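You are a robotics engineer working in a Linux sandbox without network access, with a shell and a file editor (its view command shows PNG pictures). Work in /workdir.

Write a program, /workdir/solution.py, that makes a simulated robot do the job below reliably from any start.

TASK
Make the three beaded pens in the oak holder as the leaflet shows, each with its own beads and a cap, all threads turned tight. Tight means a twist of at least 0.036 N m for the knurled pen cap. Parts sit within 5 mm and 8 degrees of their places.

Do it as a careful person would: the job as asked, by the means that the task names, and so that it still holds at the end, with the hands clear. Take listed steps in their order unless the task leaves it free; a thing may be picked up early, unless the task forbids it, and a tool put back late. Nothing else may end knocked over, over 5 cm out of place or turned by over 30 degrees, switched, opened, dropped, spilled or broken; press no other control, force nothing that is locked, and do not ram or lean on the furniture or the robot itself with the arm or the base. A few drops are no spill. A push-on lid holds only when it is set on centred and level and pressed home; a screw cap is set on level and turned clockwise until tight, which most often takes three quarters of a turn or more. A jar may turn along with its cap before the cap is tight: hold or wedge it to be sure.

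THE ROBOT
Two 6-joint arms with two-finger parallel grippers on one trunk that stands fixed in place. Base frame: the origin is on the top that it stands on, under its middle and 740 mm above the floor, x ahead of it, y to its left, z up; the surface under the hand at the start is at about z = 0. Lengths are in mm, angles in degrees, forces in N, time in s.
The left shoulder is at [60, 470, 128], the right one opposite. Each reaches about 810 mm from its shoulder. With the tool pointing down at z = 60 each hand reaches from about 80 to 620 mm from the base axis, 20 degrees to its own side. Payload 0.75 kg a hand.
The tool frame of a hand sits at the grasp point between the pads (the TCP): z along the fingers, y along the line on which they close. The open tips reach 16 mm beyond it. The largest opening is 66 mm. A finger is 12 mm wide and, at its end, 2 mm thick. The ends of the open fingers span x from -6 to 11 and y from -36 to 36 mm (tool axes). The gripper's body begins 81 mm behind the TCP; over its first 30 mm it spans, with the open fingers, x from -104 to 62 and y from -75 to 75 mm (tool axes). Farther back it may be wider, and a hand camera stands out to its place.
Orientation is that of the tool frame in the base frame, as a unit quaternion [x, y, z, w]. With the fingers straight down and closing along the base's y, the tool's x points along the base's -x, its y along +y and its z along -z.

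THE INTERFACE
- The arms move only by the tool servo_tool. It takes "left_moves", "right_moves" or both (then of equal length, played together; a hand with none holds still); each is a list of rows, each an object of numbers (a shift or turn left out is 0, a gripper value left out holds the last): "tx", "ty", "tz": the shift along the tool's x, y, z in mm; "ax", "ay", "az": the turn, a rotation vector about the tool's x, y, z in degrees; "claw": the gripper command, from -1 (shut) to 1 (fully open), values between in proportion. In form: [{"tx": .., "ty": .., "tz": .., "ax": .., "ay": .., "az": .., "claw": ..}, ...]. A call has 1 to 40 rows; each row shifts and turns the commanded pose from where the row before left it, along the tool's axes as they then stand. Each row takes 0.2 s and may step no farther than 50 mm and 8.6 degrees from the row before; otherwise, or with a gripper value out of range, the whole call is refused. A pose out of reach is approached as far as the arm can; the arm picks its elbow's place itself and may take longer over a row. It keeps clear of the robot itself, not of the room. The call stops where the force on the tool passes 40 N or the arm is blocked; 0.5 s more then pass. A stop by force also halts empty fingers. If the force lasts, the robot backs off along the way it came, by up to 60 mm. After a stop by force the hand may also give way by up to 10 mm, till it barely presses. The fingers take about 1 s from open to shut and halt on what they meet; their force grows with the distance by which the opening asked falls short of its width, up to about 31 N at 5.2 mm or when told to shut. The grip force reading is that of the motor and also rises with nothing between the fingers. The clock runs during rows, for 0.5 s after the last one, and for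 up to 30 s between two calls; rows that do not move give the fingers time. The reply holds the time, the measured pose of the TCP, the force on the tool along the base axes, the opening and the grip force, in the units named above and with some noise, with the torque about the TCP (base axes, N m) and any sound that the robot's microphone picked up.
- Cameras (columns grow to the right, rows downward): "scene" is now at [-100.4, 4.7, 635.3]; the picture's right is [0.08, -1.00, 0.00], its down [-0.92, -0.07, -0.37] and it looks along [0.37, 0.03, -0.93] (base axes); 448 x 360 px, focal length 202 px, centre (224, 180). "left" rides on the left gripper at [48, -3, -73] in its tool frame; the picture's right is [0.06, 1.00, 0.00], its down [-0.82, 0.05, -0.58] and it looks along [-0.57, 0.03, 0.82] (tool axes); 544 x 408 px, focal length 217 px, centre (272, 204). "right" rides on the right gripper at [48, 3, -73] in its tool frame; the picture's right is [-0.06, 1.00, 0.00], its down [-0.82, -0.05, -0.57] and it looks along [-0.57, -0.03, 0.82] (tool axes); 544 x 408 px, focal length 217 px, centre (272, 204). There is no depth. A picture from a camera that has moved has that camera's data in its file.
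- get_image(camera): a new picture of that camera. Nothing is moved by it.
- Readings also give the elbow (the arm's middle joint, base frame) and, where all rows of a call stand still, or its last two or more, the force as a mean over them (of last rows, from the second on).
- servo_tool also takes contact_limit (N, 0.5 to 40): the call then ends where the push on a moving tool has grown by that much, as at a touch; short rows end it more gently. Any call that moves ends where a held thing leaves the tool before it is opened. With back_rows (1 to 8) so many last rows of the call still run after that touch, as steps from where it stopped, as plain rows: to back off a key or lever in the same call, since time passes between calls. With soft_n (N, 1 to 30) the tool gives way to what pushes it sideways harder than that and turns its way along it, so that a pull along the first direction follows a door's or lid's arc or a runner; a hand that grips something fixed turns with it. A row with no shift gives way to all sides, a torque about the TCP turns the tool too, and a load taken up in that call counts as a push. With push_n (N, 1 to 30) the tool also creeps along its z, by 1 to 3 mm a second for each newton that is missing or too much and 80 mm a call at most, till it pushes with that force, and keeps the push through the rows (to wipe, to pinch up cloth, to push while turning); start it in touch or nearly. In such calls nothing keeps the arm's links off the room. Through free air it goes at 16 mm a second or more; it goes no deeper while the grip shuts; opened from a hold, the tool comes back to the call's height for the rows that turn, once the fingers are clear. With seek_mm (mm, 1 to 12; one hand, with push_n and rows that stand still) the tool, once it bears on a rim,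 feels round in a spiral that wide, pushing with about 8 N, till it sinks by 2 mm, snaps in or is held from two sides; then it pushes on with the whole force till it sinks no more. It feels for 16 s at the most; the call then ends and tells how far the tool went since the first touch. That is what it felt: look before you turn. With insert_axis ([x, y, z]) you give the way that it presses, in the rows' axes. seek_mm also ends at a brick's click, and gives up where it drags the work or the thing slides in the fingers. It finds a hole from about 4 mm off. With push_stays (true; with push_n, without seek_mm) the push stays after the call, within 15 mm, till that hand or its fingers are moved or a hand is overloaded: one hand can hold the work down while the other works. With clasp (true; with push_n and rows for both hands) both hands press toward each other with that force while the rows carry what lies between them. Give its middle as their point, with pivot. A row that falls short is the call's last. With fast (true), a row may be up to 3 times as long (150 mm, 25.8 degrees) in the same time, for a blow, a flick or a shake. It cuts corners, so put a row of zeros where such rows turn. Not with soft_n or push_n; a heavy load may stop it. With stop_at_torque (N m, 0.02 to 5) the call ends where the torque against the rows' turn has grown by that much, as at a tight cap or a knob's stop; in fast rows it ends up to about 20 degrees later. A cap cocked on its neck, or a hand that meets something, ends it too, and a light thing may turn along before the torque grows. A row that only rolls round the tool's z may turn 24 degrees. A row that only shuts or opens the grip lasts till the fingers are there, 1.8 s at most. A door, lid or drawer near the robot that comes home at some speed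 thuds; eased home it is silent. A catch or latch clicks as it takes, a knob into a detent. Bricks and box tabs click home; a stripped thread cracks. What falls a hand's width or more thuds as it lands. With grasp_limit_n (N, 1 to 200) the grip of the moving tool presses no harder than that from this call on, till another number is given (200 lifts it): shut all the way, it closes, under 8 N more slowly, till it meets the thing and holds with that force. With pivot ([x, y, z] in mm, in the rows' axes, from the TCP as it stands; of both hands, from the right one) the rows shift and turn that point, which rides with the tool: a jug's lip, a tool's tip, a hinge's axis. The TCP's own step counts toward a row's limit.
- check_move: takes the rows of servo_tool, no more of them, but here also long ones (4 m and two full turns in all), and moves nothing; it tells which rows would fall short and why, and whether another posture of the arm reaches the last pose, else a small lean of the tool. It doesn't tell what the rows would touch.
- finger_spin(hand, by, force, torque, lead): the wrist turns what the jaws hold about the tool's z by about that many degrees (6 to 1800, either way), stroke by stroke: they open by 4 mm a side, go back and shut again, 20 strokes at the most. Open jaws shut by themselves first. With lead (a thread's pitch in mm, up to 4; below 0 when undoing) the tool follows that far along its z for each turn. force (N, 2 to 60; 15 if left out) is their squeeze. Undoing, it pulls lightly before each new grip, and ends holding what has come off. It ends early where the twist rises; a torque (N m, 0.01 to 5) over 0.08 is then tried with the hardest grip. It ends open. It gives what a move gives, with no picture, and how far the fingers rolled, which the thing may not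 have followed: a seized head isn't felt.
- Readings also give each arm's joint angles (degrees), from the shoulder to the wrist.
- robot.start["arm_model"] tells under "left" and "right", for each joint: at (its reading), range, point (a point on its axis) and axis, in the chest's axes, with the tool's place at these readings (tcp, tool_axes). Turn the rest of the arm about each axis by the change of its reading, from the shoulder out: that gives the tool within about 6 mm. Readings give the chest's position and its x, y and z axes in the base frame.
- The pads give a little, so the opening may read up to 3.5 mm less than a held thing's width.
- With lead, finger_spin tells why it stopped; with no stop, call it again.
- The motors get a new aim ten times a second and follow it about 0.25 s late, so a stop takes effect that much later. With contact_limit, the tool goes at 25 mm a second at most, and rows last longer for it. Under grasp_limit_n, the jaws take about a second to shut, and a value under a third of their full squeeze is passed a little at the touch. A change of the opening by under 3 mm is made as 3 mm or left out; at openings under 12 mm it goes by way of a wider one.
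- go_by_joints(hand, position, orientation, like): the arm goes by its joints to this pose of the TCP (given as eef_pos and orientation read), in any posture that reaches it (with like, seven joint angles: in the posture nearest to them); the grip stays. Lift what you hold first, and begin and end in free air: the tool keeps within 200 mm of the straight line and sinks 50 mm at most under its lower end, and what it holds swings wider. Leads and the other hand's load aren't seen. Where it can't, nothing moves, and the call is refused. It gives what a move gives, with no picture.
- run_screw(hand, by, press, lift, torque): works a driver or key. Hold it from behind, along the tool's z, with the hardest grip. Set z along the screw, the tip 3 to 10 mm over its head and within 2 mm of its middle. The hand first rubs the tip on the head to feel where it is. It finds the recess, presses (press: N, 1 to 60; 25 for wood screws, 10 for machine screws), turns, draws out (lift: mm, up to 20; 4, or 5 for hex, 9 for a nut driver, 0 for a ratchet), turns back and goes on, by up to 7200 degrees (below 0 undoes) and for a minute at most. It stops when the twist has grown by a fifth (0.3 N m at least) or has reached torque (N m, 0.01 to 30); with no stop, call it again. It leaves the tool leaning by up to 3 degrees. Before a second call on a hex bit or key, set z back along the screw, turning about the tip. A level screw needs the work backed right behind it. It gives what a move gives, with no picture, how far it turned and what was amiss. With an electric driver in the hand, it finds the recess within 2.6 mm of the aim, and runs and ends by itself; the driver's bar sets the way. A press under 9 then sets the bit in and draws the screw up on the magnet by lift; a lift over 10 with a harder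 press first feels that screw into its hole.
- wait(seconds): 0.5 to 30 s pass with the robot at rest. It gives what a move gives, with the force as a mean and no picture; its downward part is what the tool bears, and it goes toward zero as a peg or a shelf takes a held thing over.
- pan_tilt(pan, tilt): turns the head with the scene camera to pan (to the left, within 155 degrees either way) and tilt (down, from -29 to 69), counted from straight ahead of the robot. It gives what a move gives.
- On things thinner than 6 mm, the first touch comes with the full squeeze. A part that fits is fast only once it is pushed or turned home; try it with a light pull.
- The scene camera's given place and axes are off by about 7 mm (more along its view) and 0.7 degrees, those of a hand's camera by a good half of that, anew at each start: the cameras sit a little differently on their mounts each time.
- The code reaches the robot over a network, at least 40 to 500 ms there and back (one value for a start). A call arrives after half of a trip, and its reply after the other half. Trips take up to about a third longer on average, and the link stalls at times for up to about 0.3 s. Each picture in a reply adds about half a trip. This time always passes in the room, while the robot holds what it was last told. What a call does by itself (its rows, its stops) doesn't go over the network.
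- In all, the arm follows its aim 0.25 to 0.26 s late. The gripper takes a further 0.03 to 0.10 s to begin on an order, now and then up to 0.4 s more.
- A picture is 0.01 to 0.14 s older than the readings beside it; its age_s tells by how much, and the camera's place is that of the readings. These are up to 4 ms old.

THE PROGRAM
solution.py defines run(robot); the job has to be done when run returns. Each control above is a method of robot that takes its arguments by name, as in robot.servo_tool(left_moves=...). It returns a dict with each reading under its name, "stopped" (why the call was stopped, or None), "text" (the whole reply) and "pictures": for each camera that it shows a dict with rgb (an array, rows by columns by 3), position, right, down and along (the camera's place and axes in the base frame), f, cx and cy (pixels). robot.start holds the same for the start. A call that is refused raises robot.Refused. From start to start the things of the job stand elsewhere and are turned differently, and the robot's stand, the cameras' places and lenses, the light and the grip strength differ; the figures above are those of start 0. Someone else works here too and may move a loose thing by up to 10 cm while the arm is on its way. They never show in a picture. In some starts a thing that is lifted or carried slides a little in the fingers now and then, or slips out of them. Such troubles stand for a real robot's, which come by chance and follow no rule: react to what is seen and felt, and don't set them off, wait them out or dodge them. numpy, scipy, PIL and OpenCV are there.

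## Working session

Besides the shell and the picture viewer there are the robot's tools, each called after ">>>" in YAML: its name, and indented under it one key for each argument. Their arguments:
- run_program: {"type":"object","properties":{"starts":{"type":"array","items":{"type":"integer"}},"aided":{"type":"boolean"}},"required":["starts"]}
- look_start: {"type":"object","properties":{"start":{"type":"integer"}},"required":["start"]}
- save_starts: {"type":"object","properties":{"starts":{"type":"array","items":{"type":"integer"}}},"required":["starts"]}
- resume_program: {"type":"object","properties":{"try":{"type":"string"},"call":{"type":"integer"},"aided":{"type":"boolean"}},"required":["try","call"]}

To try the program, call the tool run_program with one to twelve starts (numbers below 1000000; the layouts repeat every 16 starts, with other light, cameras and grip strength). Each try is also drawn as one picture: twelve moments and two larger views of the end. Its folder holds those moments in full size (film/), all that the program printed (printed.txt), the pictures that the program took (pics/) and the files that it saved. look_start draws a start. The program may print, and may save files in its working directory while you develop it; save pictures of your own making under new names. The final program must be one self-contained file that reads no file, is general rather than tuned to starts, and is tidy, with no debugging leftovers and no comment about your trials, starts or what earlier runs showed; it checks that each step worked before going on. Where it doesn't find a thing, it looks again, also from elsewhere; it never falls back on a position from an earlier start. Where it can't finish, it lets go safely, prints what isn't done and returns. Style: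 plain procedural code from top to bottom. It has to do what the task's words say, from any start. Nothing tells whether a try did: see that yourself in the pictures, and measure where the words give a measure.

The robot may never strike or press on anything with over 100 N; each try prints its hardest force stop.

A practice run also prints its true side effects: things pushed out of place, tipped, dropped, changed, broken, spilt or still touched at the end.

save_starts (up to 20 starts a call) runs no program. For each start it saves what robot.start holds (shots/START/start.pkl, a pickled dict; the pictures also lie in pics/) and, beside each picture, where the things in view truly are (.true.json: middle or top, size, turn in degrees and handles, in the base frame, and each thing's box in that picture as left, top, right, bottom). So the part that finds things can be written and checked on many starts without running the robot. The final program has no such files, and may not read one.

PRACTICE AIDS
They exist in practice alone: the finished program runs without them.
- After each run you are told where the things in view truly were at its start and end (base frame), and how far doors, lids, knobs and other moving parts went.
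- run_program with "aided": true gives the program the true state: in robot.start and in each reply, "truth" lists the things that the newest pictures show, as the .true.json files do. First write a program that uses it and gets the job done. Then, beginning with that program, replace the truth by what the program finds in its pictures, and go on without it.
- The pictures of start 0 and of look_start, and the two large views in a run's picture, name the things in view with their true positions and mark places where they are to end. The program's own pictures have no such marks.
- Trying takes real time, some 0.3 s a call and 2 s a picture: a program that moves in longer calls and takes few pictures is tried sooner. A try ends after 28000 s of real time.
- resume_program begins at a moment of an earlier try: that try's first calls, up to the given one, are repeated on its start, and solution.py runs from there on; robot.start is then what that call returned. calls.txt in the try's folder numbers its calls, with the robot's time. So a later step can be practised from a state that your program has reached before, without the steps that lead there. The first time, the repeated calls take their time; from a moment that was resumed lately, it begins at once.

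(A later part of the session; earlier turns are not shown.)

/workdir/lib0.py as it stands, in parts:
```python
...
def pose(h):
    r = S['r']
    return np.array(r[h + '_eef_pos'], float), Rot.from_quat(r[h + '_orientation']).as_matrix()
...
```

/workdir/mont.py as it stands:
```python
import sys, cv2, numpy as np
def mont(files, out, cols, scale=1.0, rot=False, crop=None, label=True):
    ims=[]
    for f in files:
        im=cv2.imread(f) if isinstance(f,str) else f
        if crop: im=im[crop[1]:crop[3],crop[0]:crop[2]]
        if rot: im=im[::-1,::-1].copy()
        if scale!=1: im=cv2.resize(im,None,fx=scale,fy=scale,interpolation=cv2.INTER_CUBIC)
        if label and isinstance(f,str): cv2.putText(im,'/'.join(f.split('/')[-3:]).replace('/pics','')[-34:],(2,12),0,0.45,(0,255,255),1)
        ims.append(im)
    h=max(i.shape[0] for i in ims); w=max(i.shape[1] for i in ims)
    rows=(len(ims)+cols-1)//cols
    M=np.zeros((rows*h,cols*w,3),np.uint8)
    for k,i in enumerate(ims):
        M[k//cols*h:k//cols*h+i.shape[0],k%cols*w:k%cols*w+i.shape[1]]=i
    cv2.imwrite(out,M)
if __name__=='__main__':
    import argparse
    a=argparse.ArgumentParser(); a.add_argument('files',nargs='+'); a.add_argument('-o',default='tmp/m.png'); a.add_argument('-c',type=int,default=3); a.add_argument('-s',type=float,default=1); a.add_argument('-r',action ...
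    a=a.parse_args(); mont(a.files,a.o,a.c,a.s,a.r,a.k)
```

View /workdir/tmp/a.png

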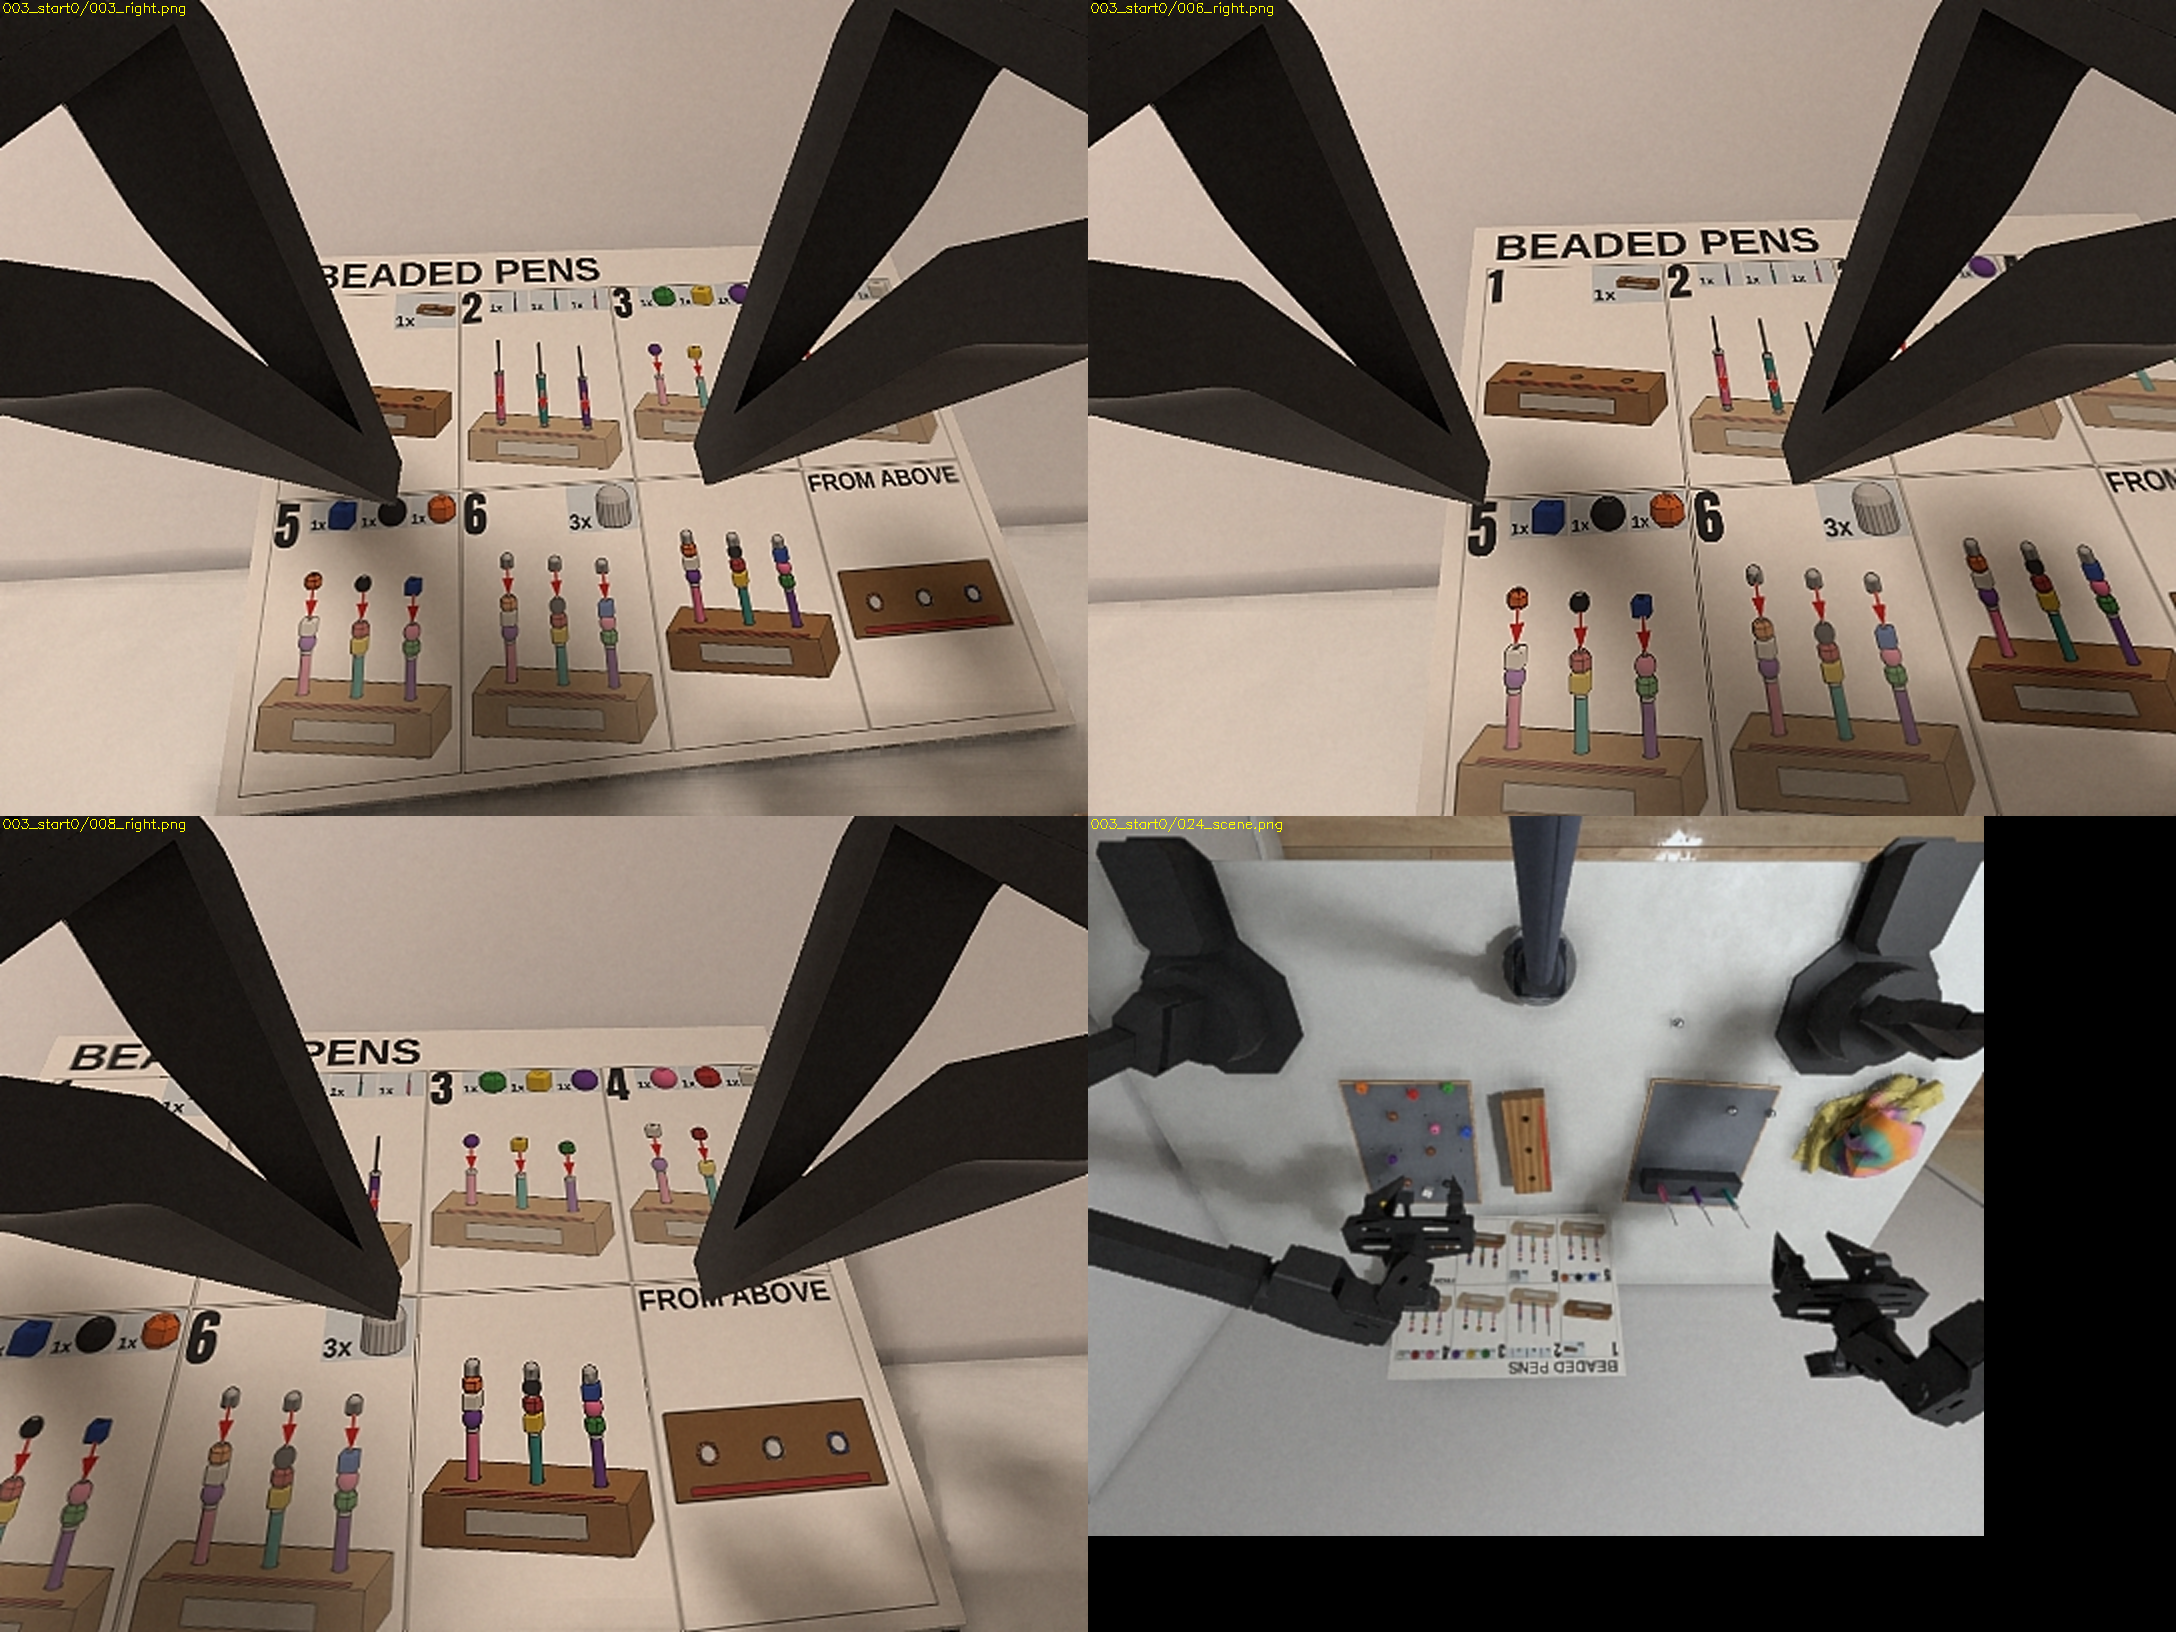

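View /workdir/tmp/b.png

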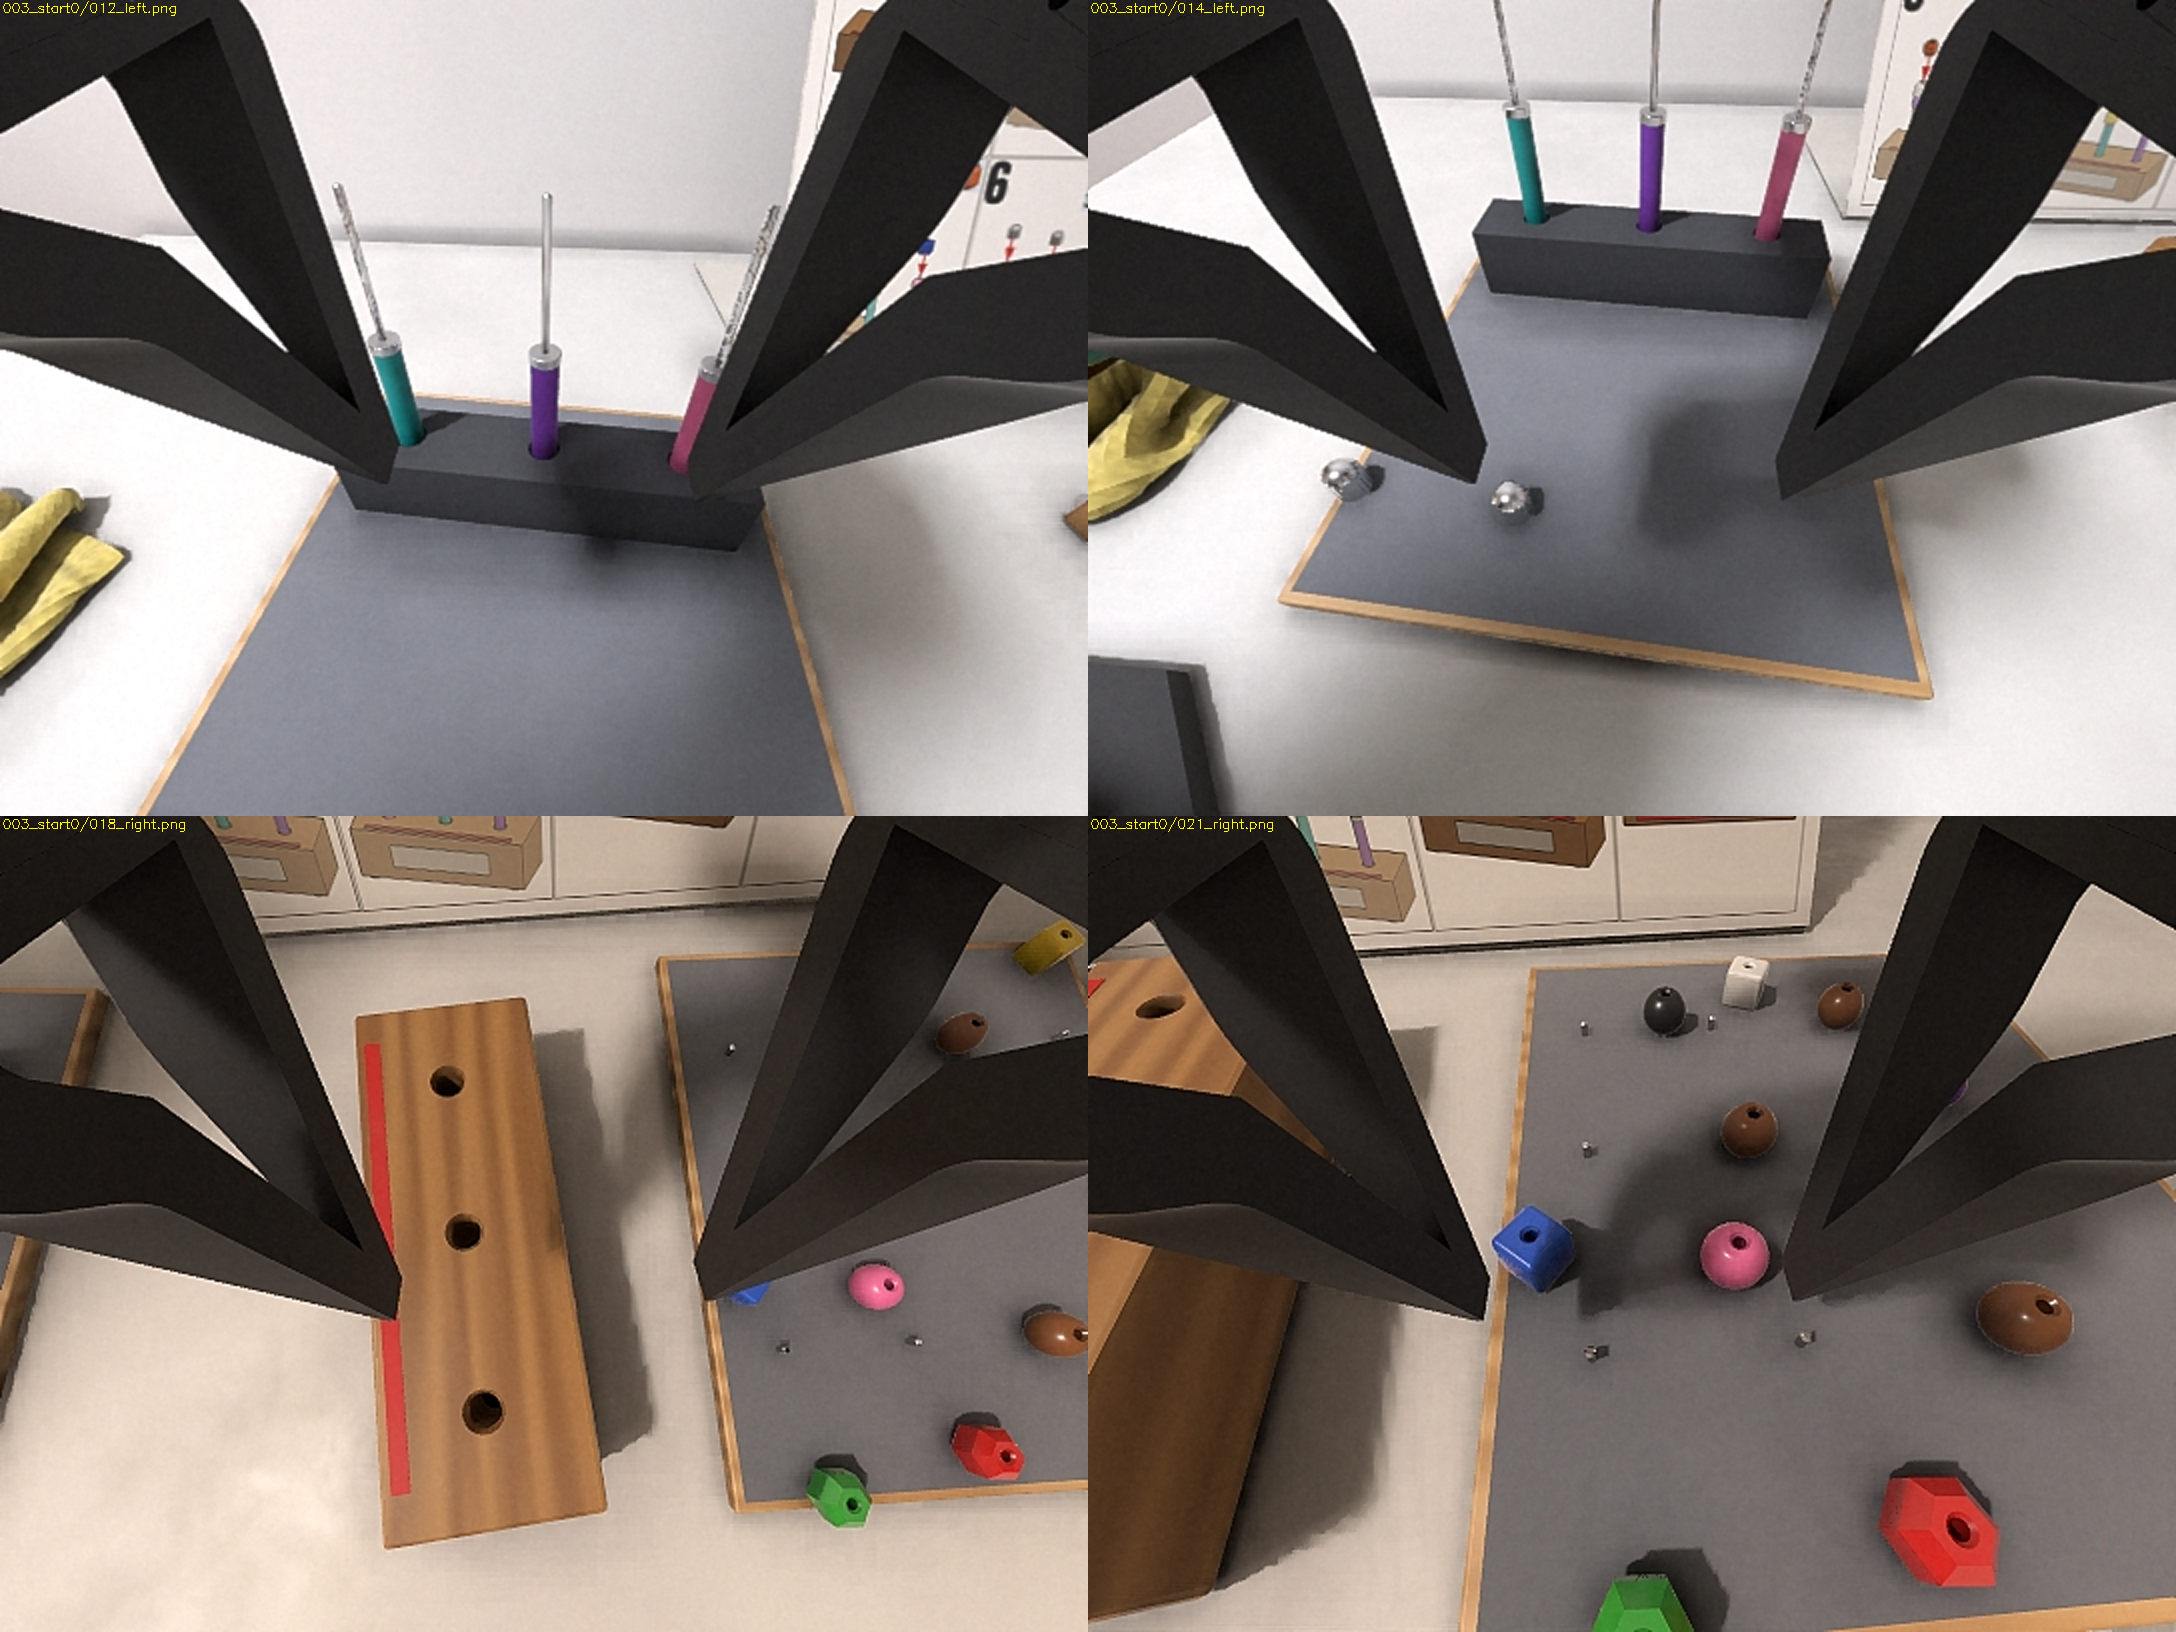

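View /workdir/runs/003_start0/film.png

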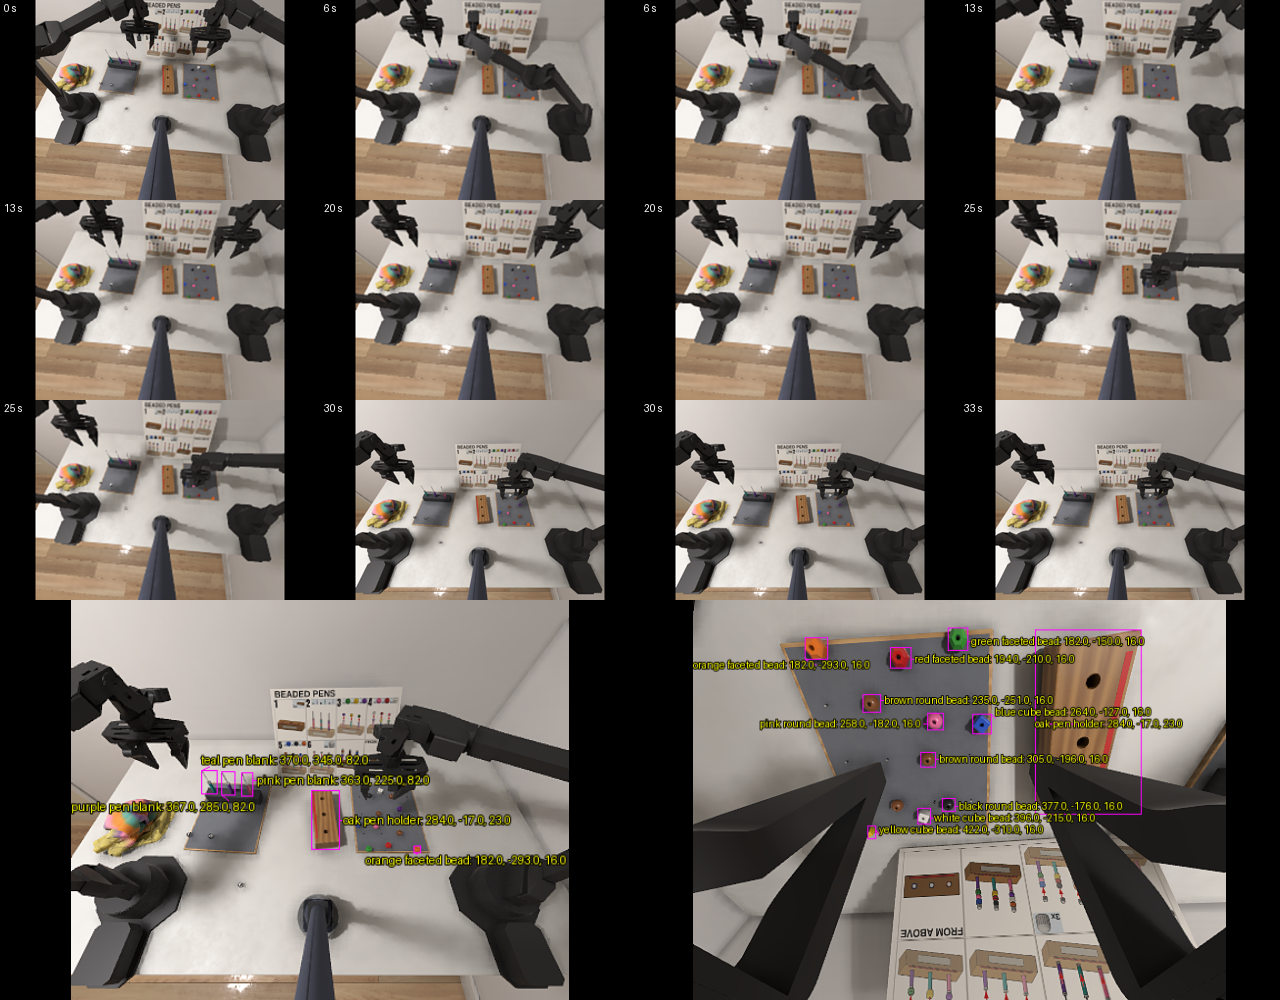

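```bash
cd /workdir
cat > kin.py <<'EOF'
import numpy as np
from scipy.spatial.transform import Rotation as Rot
def Rz(a):
    c, s = np.cos(np.radians(a)), np.sin(np.radians(a)); return np.array([[c, -s, 0], [s, c, 0], [0, 0, 1.]])
def Ry(a):
    c, s = np.cos(np.radians(a)), np.sin(np.radians(a)); return np.array([[c, 0, s], [0, 1., 0], [-s, 0, c]])
def Rx(a):
    c, s = np.cos(np.radians(a)), np.sin(np.radians(a)); return np.array([[1., 0, 0], [0, c, -s], [0, s, c]])
SH = {'left': np.array([60., 470, 128]), 'right': np.array([60., -470, 128])}
SG = {'left': -1, 'right': 1}
def fk(h, q):
    s = SG[h]
    R = Rz(s * q[0]) @ Ry(q[1])
    p = SH[h] + R @ [60, 0, 300]
    R = R @ Ry(q[2])
    p = p + R @ [0, 0, 300]
    R = R @ Rz(s * q[3]) @ Ry(q[4]) @ Rz(s * q[5])
    return p + R @ [0, 0, 200], R
def ik(h, p, R):
    s = SG[h]
    w = p - R[:, 2] * 200 - SH[h]
    a = np.degrees(np.arctan2(w[1], w[0])); r = np.hypot(w[0], w[1]); d = np.linalg.norm(w); L = np.hypot(60, 300); off = np.degrees(np.arctan2(60, 300))
    if d > L + 300: return None
    e = np.degrees(np.arccos((d * d - L * L - 300 ** 2) / (2 * L * 300)))
    b = np.degrees(np.arctan2(r, w[2]) - np.arccos((d * d + L * L - 300 ** 2) / (2 * L * d)))
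    q1, q2 = b - off, e + off
    M = (Rz(a) @ Ry(q1 + q2)).T @ R
    q4 = np.degrees(np.arccos(np.clip(M[2, 2], -1, 1))); q3 = np.degrees(np.arctan2(M[1, 2], M[0, 2])); q5 = np.degrees(np.arctan2(M[2, 1], -M[2, 0]))
    return np.array([s * a, q1, q2, s * q3, q4, s * q5])
def joints(r, h): return np.array(r[h + '_joint angles'])[[0, 1, 3, 4, 5, 6]]
EOF
python3 - <<'EOF'
from kin import *
import pickle
np.set_printoptions(precision=2,suppress=True,linewidth=200)
for s in [0,1,7,9]:
    d=pickle.load(open(f'shots/{s}/start.pkl','rb'))
    print(d['chest position'], d['chest axes'])
    for h in SH:
        q=np.array(d['arm_model'][h]['at'])[[0,1,3,4,5,6]]
        p,R=fk(h,q); Rm=Rot.from_quat(d[h+'_orientation']).as_matrix()
        print(h,q,p-d[h+'_eef_pos'],Rot.from_matrix(R.T@Rm).as_rotvec(degrees=True), ik(h,np.array(d[h+'_eef_pos']),Rm)-q)
for s in range(16):
    d=pickle.load(open(f'shots/{s}/start.pkl','rb'))
    o=[]
    for h in SH:
        c=d['pictures'][h]; Rm=Rot.from_quat(d[h+'_orientation']).as_matrix()
        o+=[Rm.T@(c['position']-d[h+'_eef_pos']), Rm.T@c['along'], c['f']]
    print(s,*o, d['pictures']['scene']['position'], d['pictures']['scene']['f'], d['left_eef_pos'], d['right_eef_pos'])
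EOF
```

```text
[-0.1, 0.1, 128.0] [[1.0, 0.0, 0.0], [0.0, 1.0, 0.0], [0.0, 0.0, 1.0]]
left [52.15 18.01 65.81  0.04 97.43 51.82] [ 0.15 -0.45 -0.41] [-0.07  0.    0.01] [-0.   -0.05 -0.01 -0.04  0.11 -0.01]
right [50.56  8.71 78.91  0.08 93.51 50.17] [ 0.23  0.31 -0.25] [-0.02 -0.09  0.05] [ 0.03 -0.13  0.12 -0.06 -0.07  0.08]
[-0.0, 0.1, 128.1] [[1.0, 0.0004, 0.0], [-0.0004, 1.0, 0.0], [0.0, 0.0, 1.0]]
left [51.93 16.73 67.81  0.01 96.8  51.56] [ 0.12 -0.47 -0.27] [ 0.01 -0.04 -0.03] [-0.02 -0.12  0.12 -0.02 -0.04  0.01]
right [ 60.56  18.1   55.14   0.05 107.99  60.07] [ 0.08  0.24 -0.43] [-0.01 -0.08  0.05] [ 0.02 -0.08  0.03 -0.06 -0.    0.05]
[-0.1, 0.0, 128.0] [[1.0, 0.0004, 0.0], [-0.0004, 1.0, 0.0], [0.0, 0.0, 1.0]]
left [ 54.92  34.1   39.88   0.07 107.38  54.59] [ 0.32 -0.32 -0.67] [-0.07 -0.04 -0.01] [ 0.04 -0.04 -0.06 -0.08  0.14  0.02]
right [23.48  5.86 82.74  0.07 92.7  23.27] [ 0.06  0.19 -0.31] [ 0.01 -0.08 -0.02] [-0.   -0.07  0.03 -0.04 -0.03 -0.02]
[-0.0, 0.1, 127.9] [[1.0, 0.0004, 0.0], [-0.0004, 1.0, 0.0], [0.0, 0.0, 1.0]]
left [ 55.55  38.88  31.39   0.1  111.17  55.16] [ 0.08 -0.5  -0.38] [-0.01 -0.09 -0.08] [ 0.01 -0.24  0.35 -0.09 -0.16  0.06]
right [17.66 -8.69 89.88 -0.14 99.86 17.87] [ 0.17 -0.09 -0.2 ] [ 0.01 -0.04  0.11] [ 0.04 -0.04  0.01 -0.02 -0.    0.15]
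0 [ 47.58  -3.99 -71.52] [-0.57  0.03  0.82] 217.1 [ 46.97   2.05 -73.58] [-0.57 -0.04  0.82] 217.1 [-100.4    4.7  635.3] 202.1 [332.0, 120.0, 227.5] [314.0, -160.8, 228.2]
1 [ 48.89  -3.09 -71.89] [-0.57  0.04  0.82] 217.1 [ 48.52   2.26 -73.67] [-0.57 -0.03  0.82] 217.1 [-88.9  -2.4 644.9] 225.5 [329.8, 125.8, 226.9] [272.7, -92.9, 281.5]
2 [ 47.2   -2.92 -72.3 ] [-0.57  0.03  0.82] 217.1 [ 46.96   3.35 -73.59] [-0.57 -0.04  0.82] 217.1 [-98.6  -8.7 636.9] 195.8 [330.3, 124.8, 227.5] [304.5, -180.1, 296.1]
3 [ 48.79  -3.14 -71.58] [-0.57  0.03  0.82] 217.1 [ 48.51   2.26 -73.48] [-0.57 -0.03  0.82] 217.1 [-89.1  -2.3 644.7] 230.8 [323.7, 141.8, 273.2] [324.4, -137.3, 227.7]
4 [ 47.39  -1.89 -71.59] [-0.58  0.03  0.82] 217.1 [ 47.7    3.9  -73.61] [-0.57 -0.03  0.82] 217.1 [-89.5   0.9 644.3] 206.1 [339.7, 93.5, 226.9] [322.4, -141.5, 227.9]
5 [ 47.09  -2.88 -71.91] [-0.57  0.03  0.82] 217.1 [ 46.67   2.65 -73.49] [-0.57 -0.03  0.82] 217.1 [-85.1  -7.3 649.2] 205.4 [332.7, 118.0, 227.5] [352.8, -222.1, 229.0]
6 [ 46.99  -3.63 -71.81] [-0.57  0.03  0.82] 217.1 [ 46.4    2.45 -72.91] [-0.57 -0.03  0.82] 217.1 [-92.2  -1.4 641.7] 206.5 [321.0, 145.8, 228.2] [319.3, -148.7, 227.9]
7 [ 46.79  -3.24 -71.73] [-0.57  0.03  0.82] 217.1 [ 47.17   2.99 -73.5 ] [-0.57 -0.03  0.82] 217.1 [-85.2  -4.3 648.9] 211.6 [347.7, 59.8, 226.3] [413.6, -316.3, 228.0]
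8 [ 48.58  -3.5  -71.5 ] [-0.57  0.03  0.82] 217.1 [ 48.02   1.95 -73.47] [-0.57 -0.03  0.82] 217.1 [-87.1   7.5 647.1] 226.8 [335.7, 109.9, 227.3] [270.7, -99.5, 271.5]
9 [ 47.8   -2.14 -71.99] [-0.57  0.03  0.82] 217.1 [ 48.3    3.42 -73.37] [-0.57 -0.03  0.82] 217.1 [-98.8 -19.2 638.6] 176.7 [349.5, 47.8, 225.6] [352.3, -377.3, 279.8]
10 [ 48.94  -2.2  -71.58] [-0.57  0.03  0.82] 217.1 [ 48.44   3.2  -73.39] [-0.57 -0.03  0.82] 217.1 [-85.3  10.7 649.5] 230.3 [309.2, 172.3, 293.3] [342.2, -78.4, 226.6]
11 [ 47.75  -3.18 -72.1 ] [-0.57  0.03  0.82] 217.1 [ 47.71   2.15 -73.59] [-0.57 -0.03  0.82] 217.1 [-80.9  12.7 655.1] 215.2 [357.6, 216.0, 227.9] [333.6, -113.1, 249.4]
12 [ 47.09  -3.29 -71.82] [-0.57  0.03  0.82] 217.1 [ 46.91   2.7  -73.52] [-0.57 -0.03  0.82] 217.1 [-86.1   9.8 644. ] 225.5 [314.2, 161.8, 227.9] [346.3, -62.7, 226.5]
13 [ 47.99  -3.89 -71.9 ] [-0.57  0.04  0.82] 217.1 [ 47.71   2.05 -73.28] [-0.57 -0.03  0.82] 217.1 [-84.4   2.7 649.7] 190.2 [334.3, 112.5, 227.6] [332.8, -114.3, 226.9]
14 [ 47.28  -3.63 -71.71] [-0.57  0.04  0.82] 217.1 [ 46.72   2.28 -73.8 ] [-0.57 -0.03  0.82] 217.1 [-89.1   5.6 644.8] 228.8 [315.4, 159.2, 264.1] [331.3, -118.5, 227.4]
15 [ 47.    -2.28 -72.1 ] [-0.57  0.03  0.82] 217.1 [ 47.5    3.45 -73.51] [-0.57 -0.03  0.82] 217.1 [-76.9   3.1 659.1] 172.1 [316.8, 156.3, 227.9] [343.5, -73.9, 226.6]
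```

```bash
cd /workdir; python3 - <<'EOF'
from kin import *
import pickle, json
from scipy.optimize import least_squares
np.set_printoptions(precision=2,suppress=True,linewidth=200)
for s in range(16):
    d=pickle.load(open(f'shots/{s}/start.pkl','rb'))
    c=d['pictures']['right']
    T=[t for t in json.load(open(f'shots/{s}/pics/000_right.true.json'))['things'] if 'bead' in t['name'] and 'box' in t and t['size'][0]<30 and t['box'][1]>0 and min(t['box'][2]-t['box'][0],t['box'][3]-t['box'][1])>10]
    P=np.array([t['centre'] for t in T]); uv=np.array([[(t['box'][0]+t['box'][2])/2,(t['box'][1]+t['box'][3])/2] for t in T])
    R0=np.array([c['right'],c['down'],c['along']]).T
    def res(x):
        R=Rot.from_rotvec(x[3:6],degrees=True).as_matrix()@R0
        Q=(P-c['position']-x[:3])@R
        return np.r_[(Q[:,:2]/Q[:,2:]*x[6]+[272,204]-uv).ravel()/0.5, x[:3]/10, x[3:6]/5]
    o=least_squares(res,[0,0,0,0,0,0,217.],loss='soft_l1')
    print(s,len(T),o.x,np.abs(o.fun[:-6]).mean()*.5, open(f'shots/{s}/pics/000_right.json').read()[-60:])
EOF
python3 mont.py shots/8/pics/000_right.png shots/14/pics/000_right.png shots/8/pics/000_left.png shots/14/pics/000_left.png -r -c 2 -o tmp/a.png
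```

```text
0 8 [ -2.11   3.6   -6.94   0.04   0.     0.26 216.31] 0.1347411339345701 8253], "f": 217.1, "cx": 272.0, "cy": 204.0, "age_s": 0.035}
1 5 [ -0.01  -5.18   4.62   2.07   3.68   0.99 214.22] 0.16101282867463454 8232], "f": 217.1, "cx": 272.0, "cy": 204.0, "age_s": 0.039}
2 6 [ -3.43   2.03  -0.61   0.31  -1.85   4.75 216.19] 0.09610724701911029 .8245], "f": 217.1, "cx": 272.0, "cy": 204.0, "age_s": 0.02}
3 6 [ -2.98   0.74  -7.46   0.73  -2.8    1.16 221.43] 0.42166175023329205 8263], "f": 217.1, "cx": 272.0, "cy": 204.0, "age_s": 0.114}
4 5 [ -2.26   5.59  -0.48   1.81  -1.91   0.81 213.65] 0.13393293674051848 8253], "f": 217.1, "cx": 272.0, "cy": 204.0, "age_s": 0.037}
5 7 [  5.46   2.43   0.3   -2.79  -1.36   0.33 216.77] 0.21221584607196928 8276], "f": 217.1, "cx": 272.0, "cy": 204.0, "age_s": 0.043}
6 6 [ -7.34   0.86   4.77   0.95  -0.12  -3.32 215.82] 0.10764545866715736 .825], "f": 217.1, "cx": 272.0, "cy": 204.0, "age_s": 0.034}
7 6 [  0.37   7.25  -3.63  -2.71  -1.71   0.32 216.79] 0.2049630076469112 8292], "f": 217.1, "cx": 272.0, "cy": 204.0, "age_s": 0.037}
8 5 [  0.48  -2.25   2.49   0.16   0.04  -1.31 218.56] 0.08507874325842976 8244], "f": 217.1, "cx": 272.0, "cy": 204.0, "age_s": 0.045}
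9 9 [  5.85  -5.89  -7.01   2.95   1.86   3.35 215.8 ] 0.21238258089065376 .827], "f": 217.1, "cx": 272.0, "cy": 204.0, "age_s": 0.042}
10 8 [ -0.45   1.48   3.67  -2.32  -0.72  -1.79 217.98] 0.19693168766674063 8261], "f": 217.1, "cx": 272.0, "cy": 204.0, "age_s": 0.093}
11 7 [ -5.37   5.5    6.7    2.17   0.29  -1.27 215.6 ] 0.22522221463179903 8251], "f": 217.1, "cx": 272.0, "cy": 204.0, "age_s": 0.108}
12 6 [  4.76   3.31 -12.21  -3.67  -0.38   0.81 212.53] 0.27405686139635677 8261], "f": 217.1, "cx": 272.0, "cy": 204.0, "age_s": 0.032}
13 7 [  1.96   3.85  -1.11  -1.45   0.79   1.07 216.57] 0.13314709668837058 8253], "f": 217.1, "cx": 272.0, "cy": 204.0, "age_s": 0.021}
14 4 [  5.84   4.52 -17.17  -1.52  -3.8   -1.21 218.2 ] 0.10493417376822833 8258], "f": 217.1, "cx": 272.0, "cy": 204.0, "age_s": 0.049}
15 7 [  2.43  -6.15  -1.08  -1.35   0.81  -0.38 221.23] 0.15547209464449452 8248], "f": 217.1, "cx": 272.0, "cy": 204.0, "age_s": 0.034}
```

View /workdir/tmp/a.png

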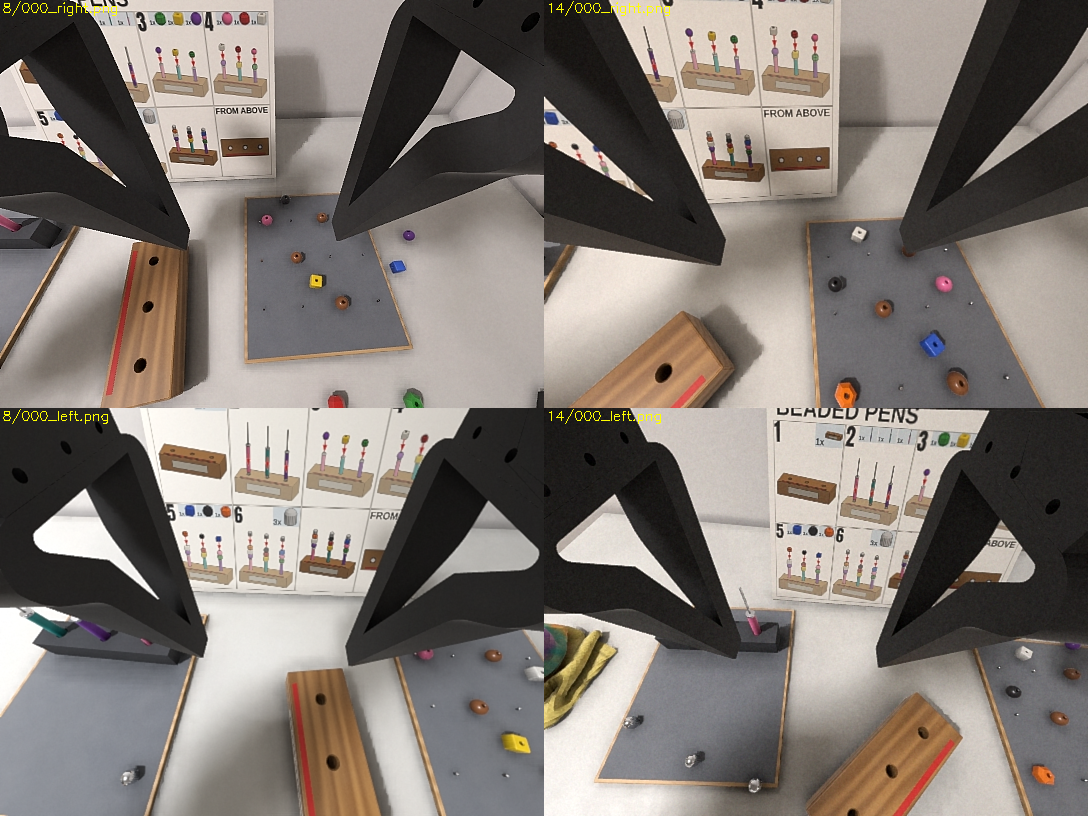

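```bash
cd /workdir; cat > lib1.py <<'EOF'
import cv2, pickle, time
np.set_printoptions(precision=2, suppress=True, linewidth=220)
S = {'log': []}
DOWN = np.diag([-1., 1, -1])
def ori(yaw=0, pitch=0, roll=0):
    return Rz(yaw) @ Ry(-pitch) @ DOWN @ Rz(roll)
def azim(h, p): return np.degrees(np.arctan2(p[1] - SH[h][1], p[0] - SH[h][0]))
def pose(h):
    r = S['r']
    return np.array(r[h + '_eef_pos'], float), Rot.from_quat(r[h + '_orientation']).as_matrix()
def init(robot):
    S['robot'] = robot; S['r'] = robot.start
    S['cmd'] = {h: pose(h) for h in ('left', 'right')}
    S['truth'] = {}
    note(robot.start)
def note(r):
    t = r.get('truth')
    if t is None: return
    S['rawtruth'] = t
def rows_to(h, p, R, step=30, astep=7, claw=None, n=None, frm=None):
    p0, R0 = frm or S['cmd'][h]
    rv = Rot.from_matrix(R0.T @ R).as_rotvec(degrees=True)
    n = n or max(1, int(np.ceil(max(np.linalg.norm(p - p0) / step, np.linalg.norm(rv) / astep))))
    rows = []
    for i in range(n):
        Ri = R0 @ Rot.from_rotvec(rv * i / n, degrees=True).as_matrix()
        d = Ri.T @ (p - p0) / n
        row = dict(tx=d[0], ty=d[1], tz=d[2], ax=rv[0] / n, ay=rv[1] / n, az=rv[2] / n)
        row = {k: float(v) for k, v in row.items()}
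        if claw is not None: row['claw'] = float(claw)
        rows.append(row)
    return rows
def move(h, p, R=None, claw=None, step=30, astep=7, hold=0, tag='', **kw):
    p = np.array(p, float)
    if R is None: R = S['cmd'][h][1]
    rows = rows_to(h, p, R, step, astep, claw) + [{'tx': 0.0}] * hold
    r = S['robot'].servo_tool(**{h + '_moves': rows}, **kw)
    S['r'] = r; S['cmd'][h] = (p, R)
    q, Q = pose(h)
    qc = ik(h, p, R); qm = ik(h, q, Q)
    print(tag, h, 'to', p, 'err', q - p, 'dq', None if qc is None else qm - qc, 'F', r[h + '_ft_force'], 'T', r[h + '_torque'], 'op', r[h + '_opening'], r[h + '_grip_force'], 't', r['time_s'], r['stopped'] or '')
    S['log'].append(dict(kind='move', h=h, cmd=(p, R), r={k: v for k, v in r.items() if k != 'pictures'}, tag=tag))
    return r
def pic(c, tag=''):
    r = S['robot'].get_image(camera=c)
    note(r)
    S['log'].append(dict(kind='pic', h=c, pic=r['pictures'][c], truth=r.get('truth'), r={k: v for k, v in S['r'].items() if k != 'pictures'}, tag=tag))
    return r
def save():
    pickle.dump(S['log'], open('log.pkl', 'wb'))
EOF
cat kin.py lib1.py > solution.py; cat >> solution.py <<'EOF'
def run(robot):
    init(robot)
    print(robot.start['truth'])
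    rng = np.random.default_rng(1)
    move('left', [300, 300, 260], ori(-20))
    pic('left', 'open')
    for c in (0, -0.5, -1):
        move('left', [300, 300, 260], claw=c, hold=4); pic('left', 'claw')
    T = robot.start['truth']; T = T['things'] if isinstance(T, dict) else T
    b = np.mean([t['centre'] for t in T if 'bead' in t['name'] and t['size'][0] < 30], axis=0)
    h = 'right'
    for k in range(26):
        for _ in range(10000):
            p = np.array([b[0] + rng.uniform(-140, 60), b[1] + rng.uniform(-120, 170), rng.uniform(90, 200)])
            R = ori(azim(h, p), rng.uniform(-20, 25), rng.uniform(-80, 110))
            q = ik(h, p, R)
            if q is None or q[2] < 25 or q[4] > 122 or np.hypot(p[0] - 60, p[1]) < 180: continue
            c = p + R @ [48, 0, -73]; a = R @ [-0.57, 0, 0.82]
            v = b - c
            if 0.85 < a @ v / np.linalg.norm(v) and (R.T @ v / np.linalg.norm(v))[0] > -0.5: break
        move(h, p, R, claw=-1 if k else 1)
        pic(h, 'cal')
    p = np.array([300., -150, 170]); R = ori(azim(h, p), 0, 0)
    move(h, p, R)
    for ax in range(3):
        for d in [1] * 6 + [-1] * 10 + [1] * 4:
            p = p + np.eye(3)[ax] * d
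            move(h, p, R, tag='step')
    save()
EOF
```

```text
(no output)
```

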